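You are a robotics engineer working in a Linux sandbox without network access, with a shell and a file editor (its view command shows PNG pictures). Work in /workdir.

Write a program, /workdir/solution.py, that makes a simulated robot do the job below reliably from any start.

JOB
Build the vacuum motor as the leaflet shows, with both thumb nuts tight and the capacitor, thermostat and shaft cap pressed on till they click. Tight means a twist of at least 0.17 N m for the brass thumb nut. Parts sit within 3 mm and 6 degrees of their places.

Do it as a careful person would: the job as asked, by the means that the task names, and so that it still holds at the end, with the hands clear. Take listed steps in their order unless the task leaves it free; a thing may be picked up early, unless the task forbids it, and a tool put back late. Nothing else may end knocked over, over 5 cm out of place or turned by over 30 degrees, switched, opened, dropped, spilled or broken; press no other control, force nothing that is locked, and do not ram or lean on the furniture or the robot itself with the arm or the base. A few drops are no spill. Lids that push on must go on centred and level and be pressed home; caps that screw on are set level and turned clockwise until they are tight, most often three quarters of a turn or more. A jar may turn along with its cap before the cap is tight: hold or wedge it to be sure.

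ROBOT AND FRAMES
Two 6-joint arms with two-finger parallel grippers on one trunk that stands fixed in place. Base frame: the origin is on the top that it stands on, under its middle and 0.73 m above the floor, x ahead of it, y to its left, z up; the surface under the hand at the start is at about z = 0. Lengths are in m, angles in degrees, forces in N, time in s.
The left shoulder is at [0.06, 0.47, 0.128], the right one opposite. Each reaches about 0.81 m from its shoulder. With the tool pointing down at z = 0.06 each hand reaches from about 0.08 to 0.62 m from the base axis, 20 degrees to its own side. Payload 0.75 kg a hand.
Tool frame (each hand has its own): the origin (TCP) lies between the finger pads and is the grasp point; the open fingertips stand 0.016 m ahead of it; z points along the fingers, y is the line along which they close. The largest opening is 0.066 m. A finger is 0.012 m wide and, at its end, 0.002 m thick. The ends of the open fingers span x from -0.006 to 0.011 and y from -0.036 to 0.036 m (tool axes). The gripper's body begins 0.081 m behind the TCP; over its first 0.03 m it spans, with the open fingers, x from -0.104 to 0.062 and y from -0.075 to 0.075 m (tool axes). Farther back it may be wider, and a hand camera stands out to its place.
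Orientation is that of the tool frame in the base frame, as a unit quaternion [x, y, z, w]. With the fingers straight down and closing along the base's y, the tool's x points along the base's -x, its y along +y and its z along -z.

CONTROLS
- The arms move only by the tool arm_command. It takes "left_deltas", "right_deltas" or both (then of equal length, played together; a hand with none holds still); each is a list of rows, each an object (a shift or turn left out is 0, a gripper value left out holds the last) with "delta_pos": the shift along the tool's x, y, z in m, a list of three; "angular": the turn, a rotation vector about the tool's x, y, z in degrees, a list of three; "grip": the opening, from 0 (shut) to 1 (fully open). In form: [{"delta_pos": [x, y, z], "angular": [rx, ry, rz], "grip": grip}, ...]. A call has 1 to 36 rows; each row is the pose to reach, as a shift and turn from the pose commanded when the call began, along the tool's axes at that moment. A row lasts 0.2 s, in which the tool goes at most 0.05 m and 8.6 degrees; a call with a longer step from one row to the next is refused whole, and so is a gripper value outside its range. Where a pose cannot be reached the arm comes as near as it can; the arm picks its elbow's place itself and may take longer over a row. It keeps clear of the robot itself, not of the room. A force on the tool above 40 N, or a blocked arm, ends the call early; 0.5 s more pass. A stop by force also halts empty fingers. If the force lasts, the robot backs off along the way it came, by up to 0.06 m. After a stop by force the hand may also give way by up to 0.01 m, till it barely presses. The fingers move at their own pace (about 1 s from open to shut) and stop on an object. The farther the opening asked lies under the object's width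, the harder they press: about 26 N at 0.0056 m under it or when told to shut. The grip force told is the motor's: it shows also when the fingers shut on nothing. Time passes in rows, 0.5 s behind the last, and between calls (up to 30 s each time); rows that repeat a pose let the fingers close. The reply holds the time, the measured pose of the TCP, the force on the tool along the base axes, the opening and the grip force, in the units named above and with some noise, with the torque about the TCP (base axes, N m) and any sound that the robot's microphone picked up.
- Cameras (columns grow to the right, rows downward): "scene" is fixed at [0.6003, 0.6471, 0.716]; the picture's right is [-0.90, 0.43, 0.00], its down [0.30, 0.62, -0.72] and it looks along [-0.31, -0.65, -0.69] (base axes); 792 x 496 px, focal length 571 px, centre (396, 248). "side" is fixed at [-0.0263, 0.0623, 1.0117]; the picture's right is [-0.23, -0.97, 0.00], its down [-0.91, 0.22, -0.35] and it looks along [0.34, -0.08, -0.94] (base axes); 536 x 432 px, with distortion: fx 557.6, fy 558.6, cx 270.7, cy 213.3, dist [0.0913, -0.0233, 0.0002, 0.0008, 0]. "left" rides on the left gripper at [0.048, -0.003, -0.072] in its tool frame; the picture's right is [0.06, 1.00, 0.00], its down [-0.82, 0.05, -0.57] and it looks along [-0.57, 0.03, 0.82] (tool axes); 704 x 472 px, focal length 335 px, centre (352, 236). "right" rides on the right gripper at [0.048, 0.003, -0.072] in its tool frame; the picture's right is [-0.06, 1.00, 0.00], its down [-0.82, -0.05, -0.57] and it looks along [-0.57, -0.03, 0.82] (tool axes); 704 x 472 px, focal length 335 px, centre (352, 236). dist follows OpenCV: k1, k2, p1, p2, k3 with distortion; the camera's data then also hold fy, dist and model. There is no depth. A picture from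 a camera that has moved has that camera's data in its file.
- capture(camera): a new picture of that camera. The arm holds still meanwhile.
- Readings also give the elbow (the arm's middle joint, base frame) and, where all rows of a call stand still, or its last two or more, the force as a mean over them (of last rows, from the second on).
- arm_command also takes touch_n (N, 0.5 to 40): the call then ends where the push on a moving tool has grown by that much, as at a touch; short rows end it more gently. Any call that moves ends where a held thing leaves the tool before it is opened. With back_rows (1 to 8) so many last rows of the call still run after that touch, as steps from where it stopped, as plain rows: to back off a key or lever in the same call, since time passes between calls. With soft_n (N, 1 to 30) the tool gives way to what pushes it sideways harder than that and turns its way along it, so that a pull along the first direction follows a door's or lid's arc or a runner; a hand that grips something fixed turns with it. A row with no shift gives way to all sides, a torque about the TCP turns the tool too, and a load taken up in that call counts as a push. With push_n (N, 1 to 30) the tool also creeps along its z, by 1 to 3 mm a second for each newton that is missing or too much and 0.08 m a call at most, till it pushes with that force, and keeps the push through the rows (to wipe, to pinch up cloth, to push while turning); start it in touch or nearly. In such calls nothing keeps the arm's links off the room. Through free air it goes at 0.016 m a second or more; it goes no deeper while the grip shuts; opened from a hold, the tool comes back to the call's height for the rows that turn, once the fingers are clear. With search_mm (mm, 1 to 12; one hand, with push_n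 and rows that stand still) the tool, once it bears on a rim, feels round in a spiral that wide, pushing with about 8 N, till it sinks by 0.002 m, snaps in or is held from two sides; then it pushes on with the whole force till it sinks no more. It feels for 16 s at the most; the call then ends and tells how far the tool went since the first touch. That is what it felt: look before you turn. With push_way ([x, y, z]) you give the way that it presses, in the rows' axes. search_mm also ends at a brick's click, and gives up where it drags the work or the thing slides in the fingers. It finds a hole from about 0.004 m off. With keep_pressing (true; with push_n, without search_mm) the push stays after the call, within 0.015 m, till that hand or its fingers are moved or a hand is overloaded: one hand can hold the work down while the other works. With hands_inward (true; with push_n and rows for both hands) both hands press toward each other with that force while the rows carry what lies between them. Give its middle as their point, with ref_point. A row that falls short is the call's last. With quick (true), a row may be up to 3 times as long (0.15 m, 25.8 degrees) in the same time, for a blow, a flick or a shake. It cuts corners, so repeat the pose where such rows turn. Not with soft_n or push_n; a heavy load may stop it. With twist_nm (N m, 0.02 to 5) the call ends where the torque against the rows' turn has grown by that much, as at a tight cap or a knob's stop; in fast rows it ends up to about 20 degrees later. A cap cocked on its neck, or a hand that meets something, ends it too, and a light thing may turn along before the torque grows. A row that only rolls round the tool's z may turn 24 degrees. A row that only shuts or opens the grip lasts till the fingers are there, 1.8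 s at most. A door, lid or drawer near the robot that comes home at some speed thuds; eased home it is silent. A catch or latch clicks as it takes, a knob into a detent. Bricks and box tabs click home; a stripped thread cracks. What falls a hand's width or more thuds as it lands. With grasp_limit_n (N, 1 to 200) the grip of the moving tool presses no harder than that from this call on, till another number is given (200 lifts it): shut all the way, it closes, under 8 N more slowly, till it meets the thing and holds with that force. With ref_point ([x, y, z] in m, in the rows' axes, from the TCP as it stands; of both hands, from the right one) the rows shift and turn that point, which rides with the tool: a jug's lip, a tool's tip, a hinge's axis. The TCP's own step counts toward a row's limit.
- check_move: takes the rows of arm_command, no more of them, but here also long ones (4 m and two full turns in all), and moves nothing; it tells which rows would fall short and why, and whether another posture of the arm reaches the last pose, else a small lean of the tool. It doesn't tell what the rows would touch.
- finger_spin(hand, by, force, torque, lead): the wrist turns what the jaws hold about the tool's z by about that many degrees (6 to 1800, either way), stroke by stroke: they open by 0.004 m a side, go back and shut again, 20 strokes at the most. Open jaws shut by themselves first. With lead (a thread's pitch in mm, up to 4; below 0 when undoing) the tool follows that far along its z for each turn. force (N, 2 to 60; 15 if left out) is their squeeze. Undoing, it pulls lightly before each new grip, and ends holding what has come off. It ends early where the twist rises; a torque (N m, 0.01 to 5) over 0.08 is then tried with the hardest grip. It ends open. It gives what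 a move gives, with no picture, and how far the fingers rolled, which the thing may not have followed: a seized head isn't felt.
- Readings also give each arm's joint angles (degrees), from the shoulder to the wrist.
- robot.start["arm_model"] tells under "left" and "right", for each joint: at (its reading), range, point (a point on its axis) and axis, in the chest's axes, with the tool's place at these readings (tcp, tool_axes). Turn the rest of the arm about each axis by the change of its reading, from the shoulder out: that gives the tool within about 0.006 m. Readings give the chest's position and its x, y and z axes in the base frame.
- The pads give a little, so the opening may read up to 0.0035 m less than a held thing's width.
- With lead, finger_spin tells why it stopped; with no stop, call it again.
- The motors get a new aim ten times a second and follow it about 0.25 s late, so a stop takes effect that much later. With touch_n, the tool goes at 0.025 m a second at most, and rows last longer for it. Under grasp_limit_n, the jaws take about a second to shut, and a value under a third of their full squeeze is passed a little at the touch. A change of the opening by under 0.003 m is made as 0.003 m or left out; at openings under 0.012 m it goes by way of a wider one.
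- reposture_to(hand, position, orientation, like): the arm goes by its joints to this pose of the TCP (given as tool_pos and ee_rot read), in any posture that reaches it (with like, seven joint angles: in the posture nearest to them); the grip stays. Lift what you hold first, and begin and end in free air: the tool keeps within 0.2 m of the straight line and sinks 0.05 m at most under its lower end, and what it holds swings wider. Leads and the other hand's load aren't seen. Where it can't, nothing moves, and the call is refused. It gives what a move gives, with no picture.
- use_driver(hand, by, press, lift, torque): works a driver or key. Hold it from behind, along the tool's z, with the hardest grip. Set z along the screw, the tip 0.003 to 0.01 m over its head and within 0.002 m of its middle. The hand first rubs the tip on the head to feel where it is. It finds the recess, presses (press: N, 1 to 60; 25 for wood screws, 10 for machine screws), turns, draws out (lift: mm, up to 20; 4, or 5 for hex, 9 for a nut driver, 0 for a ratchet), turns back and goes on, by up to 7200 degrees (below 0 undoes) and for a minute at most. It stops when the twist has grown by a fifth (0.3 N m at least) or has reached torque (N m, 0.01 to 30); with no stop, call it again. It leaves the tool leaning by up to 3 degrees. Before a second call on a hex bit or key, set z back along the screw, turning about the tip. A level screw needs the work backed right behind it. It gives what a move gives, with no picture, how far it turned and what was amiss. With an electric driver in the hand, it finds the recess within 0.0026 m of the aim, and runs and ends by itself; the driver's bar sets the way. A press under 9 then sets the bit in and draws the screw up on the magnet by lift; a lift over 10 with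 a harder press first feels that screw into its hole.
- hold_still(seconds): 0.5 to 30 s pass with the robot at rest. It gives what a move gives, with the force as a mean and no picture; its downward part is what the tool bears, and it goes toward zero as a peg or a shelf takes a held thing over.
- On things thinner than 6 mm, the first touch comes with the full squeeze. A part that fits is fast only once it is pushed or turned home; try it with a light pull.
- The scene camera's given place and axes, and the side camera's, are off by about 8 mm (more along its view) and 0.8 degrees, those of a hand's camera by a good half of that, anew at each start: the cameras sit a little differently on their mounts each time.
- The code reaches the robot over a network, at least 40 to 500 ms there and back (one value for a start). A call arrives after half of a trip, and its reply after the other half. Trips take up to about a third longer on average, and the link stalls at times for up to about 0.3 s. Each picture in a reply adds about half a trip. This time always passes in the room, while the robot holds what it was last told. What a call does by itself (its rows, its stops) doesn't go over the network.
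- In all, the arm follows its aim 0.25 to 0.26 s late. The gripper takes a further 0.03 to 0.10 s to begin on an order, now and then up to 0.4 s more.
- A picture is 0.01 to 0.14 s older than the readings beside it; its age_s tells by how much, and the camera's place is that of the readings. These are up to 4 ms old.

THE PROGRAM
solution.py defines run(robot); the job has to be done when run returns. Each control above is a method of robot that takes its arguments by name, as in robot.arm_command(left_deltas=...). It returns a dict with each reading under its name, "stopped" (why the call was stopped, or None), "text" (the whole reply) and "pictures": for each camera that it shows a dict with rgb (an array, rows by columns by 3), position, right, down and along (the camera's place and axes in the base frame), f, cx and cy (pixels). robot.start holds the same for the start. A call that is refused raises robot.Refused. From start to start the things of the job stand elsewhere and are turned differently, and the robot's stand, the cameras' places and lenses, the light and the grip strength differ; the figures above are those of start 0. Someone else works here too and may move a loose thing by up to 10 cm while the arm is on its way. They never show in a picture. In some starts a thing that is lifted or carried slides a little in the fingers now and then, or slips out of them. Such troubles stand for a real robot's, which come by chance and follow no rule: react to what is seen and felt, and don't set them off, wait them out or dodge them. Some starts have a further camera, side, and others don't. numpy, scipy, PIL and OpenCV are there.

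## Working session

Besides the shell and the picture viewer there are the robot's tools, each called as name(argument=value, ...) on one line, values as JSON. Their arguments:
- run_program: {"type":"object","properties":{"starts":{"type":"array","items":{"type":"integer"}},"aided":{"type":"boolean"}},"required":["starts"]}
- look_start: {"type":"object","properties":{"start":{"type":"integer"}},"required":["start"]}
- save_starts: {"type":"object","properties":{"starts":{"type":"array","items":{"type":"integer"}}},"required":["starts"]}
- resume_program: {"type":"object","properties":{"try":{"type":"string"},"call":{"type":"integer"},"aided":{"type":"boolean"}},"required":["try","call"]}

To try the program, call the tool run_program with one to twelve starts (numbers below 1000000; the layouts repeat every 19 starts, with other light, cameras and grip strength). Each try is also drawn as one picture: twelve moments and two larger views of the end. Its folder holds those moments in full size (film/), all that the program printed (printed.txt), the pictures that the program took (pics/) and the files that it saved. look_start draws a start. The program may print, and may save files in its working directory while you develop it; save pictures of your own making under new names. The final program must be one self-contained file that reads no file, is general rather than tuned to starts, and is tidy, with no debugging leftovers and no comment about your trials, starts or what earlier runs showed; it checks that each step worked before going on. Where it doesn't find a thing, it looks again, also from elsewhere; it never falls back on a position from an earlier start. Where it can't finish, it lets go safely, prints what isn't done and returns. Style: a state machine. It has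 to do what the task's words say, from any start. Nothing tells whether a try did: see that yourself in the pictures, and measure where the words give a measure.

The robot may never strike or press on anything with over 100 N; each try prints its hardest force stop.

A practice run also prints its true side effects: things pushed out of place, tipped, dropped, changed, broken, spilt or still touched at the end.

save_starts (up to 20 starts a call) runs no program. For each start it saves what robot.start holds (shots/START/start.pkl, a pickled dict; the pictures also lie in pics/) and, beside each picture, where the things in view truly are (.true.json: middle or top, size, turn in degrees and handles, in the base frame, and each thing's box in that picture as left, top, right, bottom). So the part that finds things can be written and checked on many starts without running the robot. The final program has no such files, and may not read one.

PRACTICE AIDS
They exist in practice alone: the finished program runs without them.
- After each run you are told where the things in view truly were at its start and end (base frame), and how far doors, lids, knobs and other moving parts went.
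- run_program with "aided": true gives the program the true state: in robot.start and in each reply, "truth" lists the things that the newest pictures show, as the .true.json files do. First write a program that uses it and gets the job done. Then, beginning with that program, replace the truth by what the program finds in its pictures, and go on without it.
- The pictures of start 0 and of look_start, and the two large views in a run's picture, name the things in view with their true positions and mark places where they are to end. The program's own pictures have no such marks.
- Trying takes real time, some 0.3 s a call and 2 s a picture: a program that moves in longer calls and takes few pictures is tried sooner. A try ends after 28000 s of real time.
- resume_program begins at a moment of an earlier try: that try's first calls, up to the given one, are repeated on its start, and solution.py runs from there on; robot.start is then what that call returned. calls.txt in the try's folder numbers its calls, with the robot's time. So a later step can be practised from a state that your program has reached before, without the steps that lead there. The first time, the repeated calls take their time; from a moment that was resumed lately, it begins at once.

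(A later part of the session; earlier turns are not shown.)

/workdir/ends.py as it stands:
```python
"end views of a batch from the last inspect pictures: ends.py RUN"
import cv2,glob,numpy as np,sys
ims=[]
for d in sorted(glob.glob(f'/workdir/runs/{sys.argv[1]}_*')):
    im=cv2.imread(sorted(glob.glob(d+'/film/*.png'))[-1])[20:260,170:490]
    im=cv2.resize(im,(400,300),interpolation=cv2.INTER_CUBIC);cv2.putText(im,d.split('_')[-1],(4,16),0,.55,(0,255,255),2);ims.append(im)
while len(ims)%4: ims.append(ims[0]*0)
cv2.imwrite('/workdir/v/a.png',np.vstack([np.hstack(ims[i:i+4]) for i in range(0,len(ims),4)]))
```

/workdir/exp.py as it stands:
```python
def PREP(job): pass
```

```bash
cd /workdir && sed -n 251,480p src/90_job.py
```

```text
        arm.glide(shift(*up * 0.025) @ tool, grip=move.source.opening(move.grasp))
        arm.glide(shift(*up * 0.008) @ tool, pace=0.008)
        arm.glide(tool, pace=0.005, free=False)
        arm.relax()
        arm.grip(0)
        self.scene.things.remove(self.thing)
        self.carry, arm.burden = Carry(self.scene, move), self.thing.kind.weight
        self.carry.held[:3, 3] += (apply(inverse(arm.tool) @ tool, TIP) - TIP) * [1, 0, 1]
        arm.glide(shift(z=0.035) @ tool, pace=0.01)
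        self.carry.check(arm.look())
        return self.bring if move.target is self.goal else self.put_down

    def put_down(self):
        """Leaves the part where it can be taken with a better grasp."""
        self.lay(self.move.target, self.move.end)
        return self.plan

    # ------------------------------------------------------------ states: fitting

    def bring(self):
        """Holds the part over its place, and the other hand's camera beside it."""
        scene, move, carry, step = self.scene, self.move, self.carry, self.step
        arm, helper = move.arm, scene.other(move.arm)
        self.seat, self.gates, self.pecks = shift(z=-step.drop) @ inverse(scene.housing) @ move.end, list(step.gates), 0
        height, mates = self.gates[0]
        carry.aim_at(shift(z=height) @ self.seat, mates)
        if not self.go(arm, shift(z=HOVER) @ carry.tool_for(carry.goal, move.grasp.frame)):
            raise Trouble("there is no way to the motor")
        lowest = shift(z=-HOVER - height) @ arm.tool
        obstacles = np.vstack([scene.obstacles(), arm.cloud(), arm.cloud(lowest), apply(carry.part, carry.kind.shape.cloud)])
        target = apply(carry.goal, post(0, 0, 0.008, 0.002, 0.015))
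        views = lookout(scene, helper, target, hand_at(arm.tool, move.grasp.width) + scene.bodies(), obstacles,
                        [target.mean(0) - (arm.tool @ arm.mount)[:3, 3]])
        for tool in views[:8]:
            if self.go(helper, tool):
                break
        return self.insert

    def insert(self):
        """Takes the part through its next gate; where it meets a rim, tries places round about."""
        carry, arm = self.carry, self.carry.arm
        height, mates = self.gates[0]
        carry.aim_at(shift(z=height) @ self.seat, mates)
        self.watch()
        for _ in range(4):
            arm.glide(carry.tool_at(0.010), pace=0.008)
            if self.watch() < 0.0015:
                break
        for attempt in range(MOST_PECKS - self.pecks):
            aside = 0.0005 * math.sqrt(attempt) * about(Z, 137.5 * self.pecks)[:2, 0]
            arm.glide(carry.tool_at(0.004, aside), pace=0.004)
            if carry.sink(-0.004, aside, 0.0018) or carry.bottomed:
                del self.gates[0]
                return self.insert if self.gates else self.lower
            self.pecks += 1
            arm.glide(carry.tool_at(0.010, aside), pace=0.008, free=False)
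            if attempt % 3 == 2:
                carry.aim_at(carry.place, mates if attempt % 2 else [])
                self.watch()
        raise Trouble("the part does not go in")

    def lower(self):
        """Takes the part down to its seat, or a nut to the start of its thread."""
        carry, arm, step = self.carry, self.carry.arm, self.step
        aside, slack = carry.offset[:2, 3], 0.006 if step.ending == "click" else 0.005
        bottom = -THREAD_START - 0.002 if step.ending == "screw" else step.drop - step.gates[-1][0] - 0.002
        for attempt in range(6):
            stages = np.arange(bottom, carry.offset[2, 3] - 0.004, 0.015)[:0:-1]
            if all(carry.sink(stage, aside, 0.004) for stage in stages) and carry.sink(bottom, aside, slack):
                return {"rest": self.release, "click": self.click, "screw": self.make_room}[step.ending]
            if carry.offset[2, 3] > -0.007:
                self.gates, self.pecks = step.gates[-1:], self.pecks + 3
                arm.glide(carry.tool_at(0.010, aside), pace=0.008, free=False)
                return self.insert
            aside = aside / 2 + 0.001 * about(Z, 137.5 * attempt)[:2, 0]
            arm.glide(carry.tool_at(min(carry.offset[2, 3] + 0.006, -0.005), aside), pace=0.004, free=False)
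            self.watch()
        raise Trouble("the part sticks on its way down")

    def click(self):
        """Presses harder and harder until the part is heard to click."""
        carry, arm = self.carry, self.carry.arm
        for force in (12, 17, 22, 27, 32, 36):
            if not arm.clicked:
                arm.press(carry.tool_at(-self.step.gates[-1][0], carry.offset[:2, 3]), force)
        if not arm.clicked:
            raise Trouble("the part does not click")
        return self.release

    def make_room(self):
        """Takes the other hand out of the reach of the one that is going to turn."""
        self.park(self.scene.other(self.carry.arm))
        return self.centre

    def centre(self):
        """Sets the open hand round the nut, with the wrist's axis on that of the stud."""
        carry, arm = self.carry, self.carry.arm
        arm.relax()
        self.released = True
        arm.grip(carry.grasp.width + ELBOWROOM)
        for attempt in range(5):
            carry.drift(1)
            if not carry.watch(arm.look()):
                raise Trouble("the motor is not where it was")
            tool = shift(z=-0.001) @ carry.coaxial()
            miss = gap(arm.tool @ shift(*TIP), tool @ shift(*TIP))
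            if attempt == 4 or np.linalg.norm(miss[:2]) < 0.002 and abs(miss[2]) < 0.004 and np.linalg.norm(miss[3:]) < 0.03:
                break
            arm.glide(tool, pace=0.003)
            arm.relax()
        self.sweep = carry.sweep(carry.grasp.width + ELBOWROOM)
        if np.ptp(self.sweep) < 20:
            raise Trouble("there is no room to turn the nut")
        return self.tighten if self.snug else self.screw

    def screw(self):
        """Runs the nut down by some sweeps of the wrist; towards the end in short steps, to feel when it is snug."""
        start, end = self.sweep
        if self.turned > MOST_TURNING:
            raise Trouble("the nut does not get tight")
        for _ in range(3):
            self.carry.take_nut(start)
            count = math.ceil((end - start) / 14) if self.turned > FREE_TURNING else 1
            for roll in np.linspace(start, end, count + 1)[1:]:
                self.turned += (end - start) / count
                self.snug = self.carry.arm.wring(roll) > SNUG_TWIST
                if self.snug:
                    return self.centre
        return self.centre

    def tighten(self):
        """Tugs at the snug nut in small steps, till the twist is full or the pads have slid over a rib of its knurl."""
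        start, last, most = self.sweep.mean() - 18, 0, 0
        self.carry.take_nut(start)
        for roll in start + np.arange(3, 37, 3):
            twist = self.carry.arm.wring(roll)
            last, most = twist, max(most, (last + twist) / 2)
            if most > TIGHT_TWISTS[self.tugs]:
                break
        else:
            self.turned, self.snug = self.turned + 36, most > SNUG_TWIST
            self.tugs += int(self.snug)
            if self.tugs < len(TIGHT_TWISTS):
                return self.centre
            self.doubts.append("a thumb nut is as tight as the fingers can turn it, which may be too little")
        self.tight = True
        self.twists.append(most)
        return self.release

    def revisit(self):
        """Takes the hand back to a nut that is on its stud but not tight."""
        scene, move = self.scene, self.move
        if not self.go(move.arm, shift(z=0.03) @ scene.housing @ self.seat @ move.grasp.frame, move.grasp.width + 0.01):
            raise Trouble("there is no way to the nut")
        self.carry, self.turned = Carry(scene, move), min(self.turned, FREE_TURNING + 1)
        self.carry.aim_at(shift(z=self.step.gates[0][0]) @ self.seat, [])
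        return self.centre

    def release(self):
        self.released = True
        self.let_go(self.goal.opening(self.move.grasp), self.goal.rise)
        return self.inspect

    def inspect(self):
        """Checks that the part sits in its place, from further places if it is not seen at once."""
        scene, shape, arm = self.scene, self.step.kind.shape, self.move.arm
        if any([scene.shows(each.look(), shape, self.seat) for each in self.arms]):
            return self.tick_off
        self.park(scene.other(arm))
        views = lookout(scene, arm, apply(scene.housing @ self.seat, shape.cloud[::9]), scene.bodies(), scene.obstacles())
        for first in (0, 6, 12):
            picture = self.view(arm, views[first:first + 6])
            if picture and scene.shows(picture, shape, self.seat):
                return self.tick_off
        raise Trouble("the part is not seen in its place")

    def tick_off(self):
        self.scene.built.append((self.todo.pop(0).kind.shape, self.seat))
        self.scene.failed.clear()
        self.troubles, self.released = [], False
        for arm in self.arms:
            arm.sounds.clear()
        return self.choose if self.todo else self.retire

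    # ------------------------------------------------------------ states: mending and ending

    def recover(self):
        """Gets the hands out of the work, lays back what is held, and starts the step afresh with a new look."""
        carry, move = self.carry, self.move
        if move:
            self.scene.failed.append((move.arm, move.grasp))
        if carry and (self.released or not carry.holds or len(self.troubles) > ATTEMPTS):
            self.let_go(min(carry.grasp.width + 0.008, OPENING), carry.way_up(self.step) + 0.03)
        elif carry:
            carry.arm.glide(shift(z=carry.way_up(self.step)) @ carry.arm.tool, pace=0.008, free=False)
            self.park(self.scene.other(carry.arm))
            self.lay(move.source, move.start)
        for arm in self.arms:
            self.park(arm)
            arm.jump(arm.tool)
            arm.sounds.clear()
        if len(self.troubles) >= ATTEMPTS or not self.todo:
            return self.report
        return self.survey if self.scene.housing is None else self.search

    def retire(self):
        for arm in self.arms:
            self.park(arm)
        return self.report

    def report(self):
        if self.todo:
            print(f"Stopped, since {self.troubles[-1]}. Not fitted: {', '.join(step.kind.name for step in self.todo)}.")
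        else:
            print(f"The motor is built; the thumb nuts took {' and '.join(f'{twist:.2f}' for twist in self.twists)} N m.")
        for doubt in self.doubts:
            print(f"Not confirmed: {doubt}.")


def run(robot):
    job = Job(robot)
    job.run(job.survey)
```

```bash
cd /workdir && cat ff.sh ed.py && ls && grep -n "visible_edges\|\.count\b\|wrap(" harness.py exp.py fake*.py ends.py 2>/dev/null | head -20; awk 'length>120 {c++} END {print c}' src/*.py; awk 'length>126 {print FILENAME": "FNR": "length}' src/*.py | wc -l
```

```text
#!/bin/bash
# ff.sh seed runs...
s=$1; shift; printf '%s\n' "$@" | OMP_NUM_THREADS=1 timeout 570 xargs -P2 -n1 python3 fake.py $s 2>&1 | sed 's/| thermos/|T/g;s/| capacit/|C/g;s/| bearing/|B/g;s/| steel s/|S/g;s/| field c/|F/g;s/| armatur/|A/g;s/| brush p/|P/g;s/| brush/|b/g;s/| nylon s/|n/g;s/| end bra/|E/g;s/| thumb n/|N/g;s/| fan/|f/g;s/| shaft c/|c/g'
def sub(p,*pairs):
    s=open(p).read()
    for a,b in pairs:
        assert s.count(a)==1,(p,a,s.count(a))
        s=s.replace(a,b)
    open(p,'w').write(s)
__pycache__
an1.py
build.sh
cal1.pkl
col.pkl
crop.py
dbg
dbg.py
dev.py
ed.py
ends.py
exp.py
fake.py
ff.sh
fric.pkl
harness.py
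kin.py
lg.sh
meas.py
mfit.py
mon.txt
mont.py
obs.pkl
off.py
p1.py
p2.py
p3.py
p4.py
p5.py
pics
plot.py
resume.txt
runs
shots
sm.sh
solution.py
src
src_bak_028
src_bak_030
src_bak_032
src_bak_036
src_bak_041
src_bak_043
src_bak_044
src_bak_045
src_bak_046
src_bak_047pre
start0
t1.py
t10.py
t11.py
t12.py
t13.py
t14.py
t15.py
t16.py
t17.py
t18.py
t19.py
t2.py
t20.py
t21.py
t22.py
t23.py
t24.py
t25.py
t26.py
t27.py
t28.py
t29.py
t3.py
t30.py
t31.py
t32.py
t33.py
t34.py
t35.py
t4.py
t40.py
t41.py
t42.py
t43.py
t44.py
t45.py
t46.py
t47.py
t48.py
t49.py
t5.py
t50.py
t51.py
t52.py
t53.py
t54.py
t6.py
t60.py
t61.py
t62.py
t63.py
t64.py
t65.py
t66.py
t67.py
t68.py
t69.py
t7.py
t70.py
t71.py
t72.py
t73.py
t74.py
t75.py
t76.py
t77.py
t78.py
t79.py
t8.py
t80.py
t81.py
t82.py
t83.py
t83b.py
t84.py
t85.py
t86.py
t87.py
t88.py
t89.py
t9.py
v
why.py
harness.py:54:        P, T = visible_edges(picture, mem, fr, scr, limit=1500); uv = picture.project(apply(fr, P))
85
49
```

```bash
cd /workdir && cat fake.py | head -120; ./ff.sh 1 046_start61 046_start64 > /tmp/before.txt; cat /tmp/before.txt
```

```text
"kinematic dry run of the whole job on a surveyed layout: fake.py RUN [seed]"
from off import *
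import time,copy,traceback
def first_snap(run):
    d=sorted(glob.glob(f'runs/{run}*'))[0]
    return sorted(int(f.split('/')[-1][:-4]) for f in glob.glob(d+'/snap/*.pkl'))[1]
class Refused(Exception): pass
def dry(run,seed=0,verbose=False,n=None,prep=None,stop=None,skip=0):
    m,job,d=boot(run,n or first_snap(run));rng=np.random.default_rng(seed)
    m.LOG=lambda *a:None
    for k,v in vars(m.Job.__new__(m.Job)).items(): pass
    job.robot=types.SimpleNamespace(Refused=Refused)
    out=[];clock=[0.0]
    m.Arm.aim_for=lambda a,q,way=0,push=0:q
    for a in job.arms: a.sag=np.zeros(6)
    def send(a,aims,grip=None):
        for q in aims:
            if a.spare(q-a.sag)<-7: out.append(f'LIMIT{np.round(q-a.sag)}');break
        a.aim=aims[-1];a.joints=a.aim-a.sag;clock[0]+=0.2*len(aims)+0.8
        g=np.ravel(grip)[-1] if grip is not None else None
        if g is not None: a.width=g if g>0 else job.move.grasp.width
    def follow(a,path,pace=0.04,grip=None,free=True):
        aims=[];at=a.joints
        for q in path: aims+=a.rows_between(at+a.sag,q+a.sag,pace);at=q
        end=a.joints_for(m.nudge(a.tool_at(path[-1]),np.r_[rng.normal(size=3)*[.0005,.0005,.0008]*(seed>0),0,0,0]))
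        send(a,aims+[end+a.sag],grip)
    m.Arm.send=send;m.Arm.follow=follow;m.Arm.glide=m._glide;m.Arm.shove=m._shove
    def jump(a,tool): a.joints=a.joints_for(tool);a.lose_aim()
    m.Arm.jump=jump
    def look(a): clock[0]+=1;return types.SimpleNamespace(arm=a,camera=a.tool@a.mount,joints=a.joints)
    m.Arm.look=look
    m.Arm.press=lambda a,*x,**o:a.sounds.append('snap')
    def examine(job,last):
        t=job.thing;f=m.Thing(t.kind,t.frame.copy(),t.slant,1.0);f.lead=1
        if not hasattr(t,'seen') and seed:
            C=m.shift(*t.centre);f.frame=m.shift(*rng.normal(size=2)*.0015)@C@m.pose(m.about(m.Z,rng.normal()*3))@m.inverse(C)@t.frame
        if t.slant==48 and t.kind.name=='brush': f.slant=0;f.frame=m.shift(-.008)@m.pose(m.swing(f.frame[:3,2],m.Z)@f.frame[:3,:3],f.frame[:3,3])
        if not f.slant: f.frame=m.shift(z=job.scene.ground(f.centre,.008*(t.centre[2]>.013))-m.apply(f.frame,t.kind.shape.cloud)[:,2].min()+rng.normal()*.001*(seed>0))@f.frame
        if t.kind.shape is m.CAPACITOR and t.mark==0 and rng.random()<.5 and abs(t.frame[2,2])<.5: f.frame=f.frame@t.kind.over
        return f
    m.Job.examine=examine
    _lo=m.lookout
    def lookout(*a): v=_lo(*a);out.extend([f'views{len(v)}']*(len(v)<3));return v
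    m.lookout=lookout
    m.Carry.check=lambda c,p:None;m.Carry.watch=lambda c,p:True;m.Job.watch=lambda j:0
    m.Carry.sink=lambda c,h,aside,slack:(c.arm.glide(c.tool_at(h,aside),pace=.004,free=False),True)[1]
    m.Scene.shows=lambda *a:True;m.Scene.find_motor=lambda *a:None;m.Job.take_stock=lambda *a:True
    def screw(job):
        a=job.carry.arm;out.append(f'sweep{job.sweep[1]-job.sweep[0]:.0f}e{a.joints[2]:.0f}');s=job.sweep[0]+rng.random()*(job.sweep[1]-job.sweep[0]);a.send([np.r_[a.aim[:5],s]]);return job.release
    m.Job.screw=screw
    _g=m.groped
    def groped(*a): t=time.process_time();p=_g(*a);out.append(f'RRT{p and len(p)}:{time.process_time()-t:.0f}s');return p
    m.groped=groped
    _r=m.Scene.route
    def route(sc,a,goal,opening,load=None):
        legs=_r(sc,a,goal,opening,load)
        if legs and load:
            q=[a.joints]+[x for l in legs for x in l];P=np.array([a.tool_at(x)[:3,3] for u,v in zip(q,q[1:]) for x in np.linspace(u,v,8)])
            up=P[:,2].max()-max(P[0,2],P[-1,2]);x=P[:,0].min()
            if up>.07 or x<.09: out.append(f'^{P[:,2].max()*100:.0f}/{up*100:.0f}x{x*100:.0f}')
        return legs
    m.Scene.route=route
    for t in job.scene.things:
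        if not t.slant and job.scene.ground(t.centre)>0 and t.centre[2]<.012: t.frame=m.shift(z=.012)@t.frame
    if prep: prep(m,job)
    state=job.choose;t0=time.process_time();slow=0;troubles=0
    while state and state.__name__!='report':
        name=state.__name__;t=time.process_time();kind=job.todo[0].kind.name if job.todo else ''
        if stop and stop(job,name): return m,job
        if name=='study': out.append('STUDY')
        if name=='choose': out.append('| '+kind[:7])
        try: state=state()
        except m.Trouble as e:
            out.append(f'[{name}! {e}]');job.troubles.append(str(e));troubles+=1
            if verbose and troubles>skip: return m,job,out
            if troubles>4: break
            state=job.recover
        if name=='plan' and job.move: mv=job.move;out.append(f"{mv.arm.name[0]}{mv.grasp.lean}{'*' if mv.target is job.goal else ''}"+(f'({mv.cost:.0f})' if mv.cost>5.5 else ''))
        t=time.process_time()-t
        if t>6: out.append(f'<{name} {t:.0f}s>')
    print(run,seed,f'cpu{time.process_time()-t0:.0f} sim{clock[0]:.0f}',' '.join(out),flush=True)
    return m,job,out
if __name__=='__main__':
    for a in sys.argv[2:]: dry(a,int(sys.argv[1]))
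046_start61 1 cpu20 sim609 |T l45 r10* |C l50 RRT4:0s r10* |B r30* ^25/15x18 |S r30* |S r45* |F l30* |A [choose! the part was not found] |A [choose! the part was not found] |A [choose! the part was not found] |A [choose! the part was not found] |A [choose! the part was not found]
046_start64 1 cpu42 sim1015 |T l-45 l10* ^19/8x23 |C l50 l10* |B l40* ^30/20x16 |S l30* |S l-40* |F l5* |A r45* ^33/9x27 |P l10* |b r20 RRT4:0s ^30/22x12 l10* ^26/7x13 |b l0* ^26/7x31 |n l10* ^29/8x20 |n r10* |E r20* |N r10 l5* ^30/8x20 sweep102e75 |N r5* sweep96e46 |B l10* |f r20* |c r20*
```

```bash
cd /workdir && ./ff.sh 1 046_start65 046_start66 >> /tmp/before.txt; tail -2 /tmp/before.txt; awk 'length>120 {print FILENAME":"FNR":"length": "$0}' src/*.py | sed 's/^src\///'
```

```text
046_start65 1 cpu67 sim1060 |T l60 ^30/23x16 <put_down 6s> r10* |C l50 l-180 <plan 11s> ^14/8x13 r-50 r10* |B r40* ^25/15x20 |S l30* |S r40* |F l10* |A l-80 l45* ^33/9x31 |P l20* |b r10* ^29/10x27 |b r-5* |n r20* ^30/8x22 |n r10* |E r10* |N l5* sweep96e50 |N r5* sweep96e57 |B l45* RRT4:1s |f r10* |c r10*
046_start66 1 cpu70 sim1141 |T l100 ^14/7x15 l50 l10* |C l100 <plan 11s> ^17/11x15 r50 l10* ^23/12x28 |B l40* ^30/20x19 |S l30* |S l30* |F l5* |A l100 ^26/19x15 l50* ^33/9x15 |P l10* ^32/8x29 |b l-5* l-5* ^29/10x28 |b r10 l-5* ^29/10x16 |n l10* ^29/8x25 |n r20* |E l20* |N l5* ^30/8x23 sweep99e81 |N r10 l5* sweep66e60 |B l5* |f r45* |c r30*
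20_shape.py:24:121:             inside &= np.linalg.norm(flat - self.at, axis=1) < np.interp(points[:, 2], (self.low, self.high), self.radii)
20_shape.py:132:124:             alike = [other for other in self.solids if other is not solid and other.paint == solid.paint and other.straight]
20_shape.py:165:122:                 points.append(grid), normals.append(np.tile(up, (len(grid), 1))), paints.extend([solid.paint] * len(grid))
20_shape.py:168:125:                     mouth = np.array([[x + u, y + v, low[2]] for u in line for v in line if math.hypot(u, v) < 0.8 * radius])
20_shape.py:170:128:                         points.append(mouth), normals.append(np.tile(up, (len(mouth), 1))), paints.extend(["hole"] * len(mouth))
20_shape.py:217:121:         grid = np.mgrid[tuple(slice(low, high, 0.009) for low, high in zip(points.min(0), points.max(0)))].reshape(3, -1)
30_parts.py:35:128: RODS = [Shape(disc(5.1, DECK, 143.6, "steel", at=(s * STUD, 0)), disc(6, 143.6, 158, "steel", at=(s * STUD, 0))) for s in SIDES]
30_parts.py:58:121:     disc(35.8, 5.7, 10.4, "grey", bore=26.5), *[block((-12, 12), span(s, 21.9, 26.7), 5.7, 13.6, "grey") for s in SIDES])
30_parts.py:63:125: CAP = Shape(disc(17.2, 0, 10, "red", bore=9.6), disc(17.2, 10, 12.3, "red"), disc(17.2, 12.3, 14.6, "red", top=13.5), step=1)
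35_kinds.py:56:134:     Kind("capacitor", 1, CAPACITOR, ("yellow",), (Z, X, Y), [(0, 19, Y, 12.5), (0, 19, X, 20), (0, 12, Z, 24), (0, 12, -Z, 24)], 180),
40_see.py:24:133:         return cv2.merge([cv2.transform(a * b, np.full((1, 3), 1 / 3)) for a, b in ((across, across), (across, down), (down, down))])
40_see.py:193:121:         best = max(best, settle(picture, points, tangents, nudge(best.frame, jolt), expected, prior, reaches), key=merit)
50_arm.py:13:130: FINGER = [Hull(np.vstack([corners((x0, x1), (y0, y1), [z]) for z, x0, x1, y0, y1 in FINGER_SECTIONS[i:i + 2]])) for i in range(3)]
50_arm.py:33:135:     return np.vstack([apply(place, piece.points) for piece, place in fingers_at(opening)]), np.vstack([piece.points for piece in BODY])
50_arm.py:94:122:         self.mount = self.nominal_mount = inverse(self.forward(self.joints)) @ Picture(robot.start["pictures"][name]).read
50_arm.py:196:125:         self.read(self.robot.reposture_to(hand=self.name, position=frame[:3, 3].tolist(), like=np.insert(aim, 2, 0).tolist(),
50_arm.py:213:123:                 rows.append({"delta_pos": step[:3, 3].tolist(), "angular": np.degrees(turn_vector(step[:3, :3])).tolist()})
50_arm.py:220:123:                 raise Slip("the part slipped") if "left the tool" in self.reply["text"] else Trouble("the arm was stopped")
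50_arm.py:292:125:         """Takes a picture. The camera's place and the tool's readings disagree a little, which later readings are rid of."""
50_arm.py:312:126:         found = max((fit(blend, fingers, expected, certainty((5, 5, 10), 0.4), slide=45, start=shift(z=depth * MM) @ expected)
60_scene.py:51:126:             return inverse(arm.tool_at(picture.joints, values[first:first + size]) @ arm.mount) @ self.housing_at(values[-3:])
60_scene.py:54:122:         found, change, doubt = fit_and_learn(picture, self.built, predict, doubt, lambda _: variance(0.4, 0.2), **options)
60_scene.py:66:145:         return score < SURE_FIT and bool(self.find_housing(picture, stir=12, least=max(score + 0.08, 0.52), slide=60, tries=36, screens=screens))
60_scene.py:71:127:             return sorted(pictures, key=lambda picture: angle_between(apply(inverse(picture.camera), place), SIGHT_IN_PICTURE))
60_scene.py:74:123:         if any([self.find_housing(picture, stir, slide=20, tries=18) for stir, picture in zip((5, 1, 1), facing(centre))]):
60_scene.py:79:127:             found = fit(picture, self.built, to_camera @ frame, certainty(10, (1, 1, 4), to_camera[:3, :3]), slide=60, tries=3)
60_scene.py:94:159:         return found.score > 0.5 and found.shown > 0.4 and np.linalg.norm(gap(expected @ shift(*shape.centre), found.frame @ shift(*shape.centre))[:3]) < 0.003
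60_scene.py:122:138:         return np.min([z - self.ground(points, 0.003), BESIDE_MAT + np.minimum(left - y, y - right), (far + 0.015 - x) * 0.88 + z * 0.47])
60_scene.py:125:128:         """The least distances from the room of the fingers, and of the gripper's body, the forearm and a (shape, pose) load."""
60_scene.py:143:126:         for way in [Z, -tool[:3, 2]] + [unit(up * Z + about(Z, side)[:, 0]) for up in (1, 0.2) for side in range(0, 360, 45)]:
60_scene.py:164:135:         out, into = (self.way_out(arm, tool, width, obstacles, load) or [] for tool, width in ((arm.tool, arm.width), (goal, opening)))
60_scene.py:184:125:             """Ways to begin a path: up by a height and, with a load, from there on with the fingers turned to point down."""
60_scene.py:189:132:                 higher, upright = (arm.joints_for(pose(lean @ tool[:3, :3], place)) for lean in (np.eye(3), swing(tool[:3, 2], -Z)))
60_scene.py:191:138:                     return [[joints, higher]] + [[joints, higher, upright]] * bool(load and arm.spare(upright) > -2 and tool[2, 2] > -0.9)
60_scene.py:195:134:             """Ways to join a path's ends: directly, by way of a high posture or, with a load, with the fingers on a straight line."""
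60_scene.py:199:141:             return [[], hubs] + ([list(line[1:-1])] if load and arm.spare(line).min() > -2 and abs(np.diff(line, axis=0)).max() < 60 else [])
60_scene.py:202:130:             """The length of a path; with a load, which might slip, the parts that are high or near the bench's rim count more."""
60_scene.py:208:142:         ups, downs = ([[joints]] + [each for height in (0.03, 0.06, 0.11, 0.2) for each in raised(joints, height)] for joints in (start, end))
60_scene.py:209:132:         plain = sorted((up + middle + down[::-1] for up in ups for down in downs for middle in middles(up[-1], down[-1])), key=toll)
60_scene.py:226:128:         joints = branch[-1] + (aim - branch[-1]) * min(1, chance.choice((3, 12)) / np.linalg.norm((aim - branch[-1]) * weights))
65_spot.py:40:130:     likely = [np.log(0.25 + sum(mix[0] * np.exp(-0.5 * (((colours - mix[1:4]) / mix[4:]) ** 2).sum(1)) / (15.7 * np.prod(mix[4:]))
65_spot.py:84:138:     ground = np.digitize(np.min([x - scene.mat[0, 0], y - scene.mat[0, 1], scene.mat[1, 0] - x, scene.mat[1, 1] - y], 0), (-0.009, 0.009))
65_spot.py:87:140:     view.rows = np.where(view.free, ground * 64 ** 3 + (rgb.astype(np.uint8) >> 2) @ np.array([4096, 64, 1], np.int32), -1).astype(np.int32)
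65_spot.py:132:128:     return (ODDS[view.rows[rows.clip(0, height - 1), columns.clip(0, width - 1)], paints] * inside) @ areas / (40 * areas.sum())
65_spot.py:136:134:     """A part as one picture shows it: quality tells how well colours and edges agree, lead how much better than in any other pose."""
65_spot.py:144:122:         self.quality = paint_scores(view, samples, seen[None])[0] / 3 / max(found.shown, 0.6) + 2.5 * (found.score - 0.45)
65_spot.py:182:138:         trials = sorted((slid(view, kind.shape, frame, 0.25 * kind.shape.radius + 0.003) for frame in group), key=lambda trial: -trial[0])
65_spot.py:210:131:     found = fit(view, [(shape, shift(*-shape.centre))], to_camera @ sighting.frame @ shift(*shape.centre), prior, slide=9, tries=9)
65_spot.py:222:127:         patch = np.array([[(x, side * 6.25, middle + z) for x in np.linspace(-6, 6, 25)] for z in np.linspace(-3, 3, 13)]) * MM
65_spot.py:264:138:     sightings = [sighting] + [look(sighting, view) for view in views if view is not sighting.view and share_in_view(view, sighting) > 0.8]
65_spot.py:274:121:     """The loose parts that pictures show, at most as many as are in stock; or only what lies where a known thing lay."""
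65_spot.py:293:141:             if sighting.quality > 0.25 and sighting.shown > 0.55 and len(rivals) < 8 and not any(alike(sighting, other) for other in rivals):
65_spot.py:295:142:         ranked = sorted((confirmed(each, scene, views, sharpened if known else resighted) for each in distinct), key=lambda each: -each.merit)
70_plan.py:32:128:     """A place at which a part is taken or left, in any of some like poses: the hand must be free there and up to rise above it.
70_plan.py:39:137:     def __init__(self, scene, kind, frames, obstacles, rise=0.045, slack=0.014, least=0.002, leans=(-58, 58), turning=False, screens=()):
70_plan.py:82:143:             fingers, body = np.minimum((fingers, body), self.scene.clearance(arm, shift(z=height) @ tool, self.opening(grasp), self.obstacles))
70_plan.py:117:124:     """Settles the costs along the hopeful chain until it holds. Each move costs a toll, and more if its like has failed."""
70_plan.py:118:145:     failures = [sum(used is arm and abs(failed.lean - grasp.lean) < 12 for used, failed in source.scene.failed) for arm, grasp in source.choices]
70_plan.py:130:121:     room, elbowroom = (cKDTree(points[:, :2]).query(grid)[0] for points in (obstacles, obstacles[obstacles[:, 2] > 0.1]))
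70_plan.py:134:139:     worth = np.minimum(room - size, 0.055) - 0.06 * abs(grid[:, 1]) + 0.2 * np.minimum(reach - 0.3, 0) + np.minimum(elbowroom - 0.1, 0) / 2
70_plan.py:164:124:         stops = [site for spot in free_spots(scene, thing, obstacles) for site in rests(scene, thing.kind, spot, obstacles)]
75_steps.py:26:123:         return Site(scene, self.kind, frames[frames[:, 2, 2] > 0], round_about(scene.obstacles([thing]), frames[0, :3, 3]),
75_steps.py:41:126:     *[Step("thumb nut", (s * STUD, 0, 145.2), [(12.8, [rod])], ending="screw", leans=(0, 10)) for s, rod in zip(SIDES, RODS)],
80_track.py:63:131:         """Fits the "part", the "motor" or the "mate" in a picture and learns from that; returns the score, or 0 for a poor fit."""
80_track.py:67:133:             held, spot, eye, play = (nudge(*pair) for pair in zip((self.held, self.spot, self.eye, self.play), change.reshape(4, 6)))
80_track.py:68:131:             return inverse(tool @ self.arm.mount if own else eye) @ {"part": tool @ held, "motor": spot, "mate": spot @ play}[body]
80_track.py:115:126:         """The scores of the motor and, in the other hand's picture, the part. spread is how unsure that camera's place is."""
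80_track.py:127:138:         """Learns from a picture of either hand, seeking farther if things are not where expected; returns whether it showed the motor."""
80_track.py:150:127:         """The tool pose that brings the part to a pose; a round part leaves the hand turned as it is, or as a grasp has it."""
80_track.py:161:125:         """The tool pose with the fingertips at the goal and the wrist's axis upright, or as nearly so as the arm reaches."""
80_track.py:164:121:         return self.arm.within_reach(pose(axes, self.goal[:3, 3] - axes[:, 2] * TIP[2]) @ inverse(wrist) @ self.arm.tool)
80_track.py:186:123:         """Lowers the part to a height above the goal, with a little more push if it lags; returns whether it got there."""
80_track.py:199:128:         return max(step.gates[0][0] + HOVER + step.place[2, 3] - self.place[2, 3] - self.offset[2, 3], 0) if self.members else 0
80_track.py:218:150:             options.append((2 * covered + likeness + 5 * distance + abs(aside) / 150 + abs(slant - 53) / 60 + max(abs(joints[0]) - 90, 0) / 30, tool))
90_job.py:62:124:             if arm.reaches(tool) and min(self.scene.clearance(arm, tool, OPENING, obstacles)) > 0.02 and self.go(arm, tool):
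90_job.py:70:129:         pictures = [self.view(arm, [pose(tool_axes(lean, turned), aside + (x, arm.side * y, z + up)) for up in (0, 0.025, 0.05)])
90_job.py:103:140:             found.mark = thing.mark * (thing.frame[:3, 2] @ found.frame[:3, 2]) + sum(print_on_top(each, scene, found) for each in pictures)
90_job.py:109:121:         """Looks at the held part and its goal with both hands; returns by how much that moved the one from the other."""
90_job.py:186:131:         if self.released and sum(thing.kind is kind for thing in self.scene.things) < sum(step.kind is kind for step in self.todo):
90_job.py:228:131:         near = self.view(arm, [viewpoint(arm, thing.centre, away + thing.kind.shape.radius, over[:3, :3]) for away in (0.15, 0.2)])
90_job.py:233:127:         while len(self.pictures) < 3 and (found.lead < 0.15 or not (self.pictures or alike(found, thing)) or not found.marked):
90_job.py:280:125:         obstacles = np.vstack([scene.obstacles(), arm.cloud(), arm.cloud(lowest), apply(carry.part, carry.kind.shape.cloud)])
90_job.py:357:125:             if attempt == 4 or np.linalg.norm(miss[:2]) < 0.002 and abs(miss[2]) < 0.004 and np.linalg.norm(miss[3:]) < 0.03:
90_job.py:420:122:         views = lookout(scene, arm, apply(scene.housing @ self.seat, shape.cloud[::9]), scene.bodies(), scene.obstacles())
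90_job.py:465:122:             print(f"The motor is built; the thumb nuts took {' and '.join(f'{twist:.2f}' for twist in self.twists)} N m.")
```

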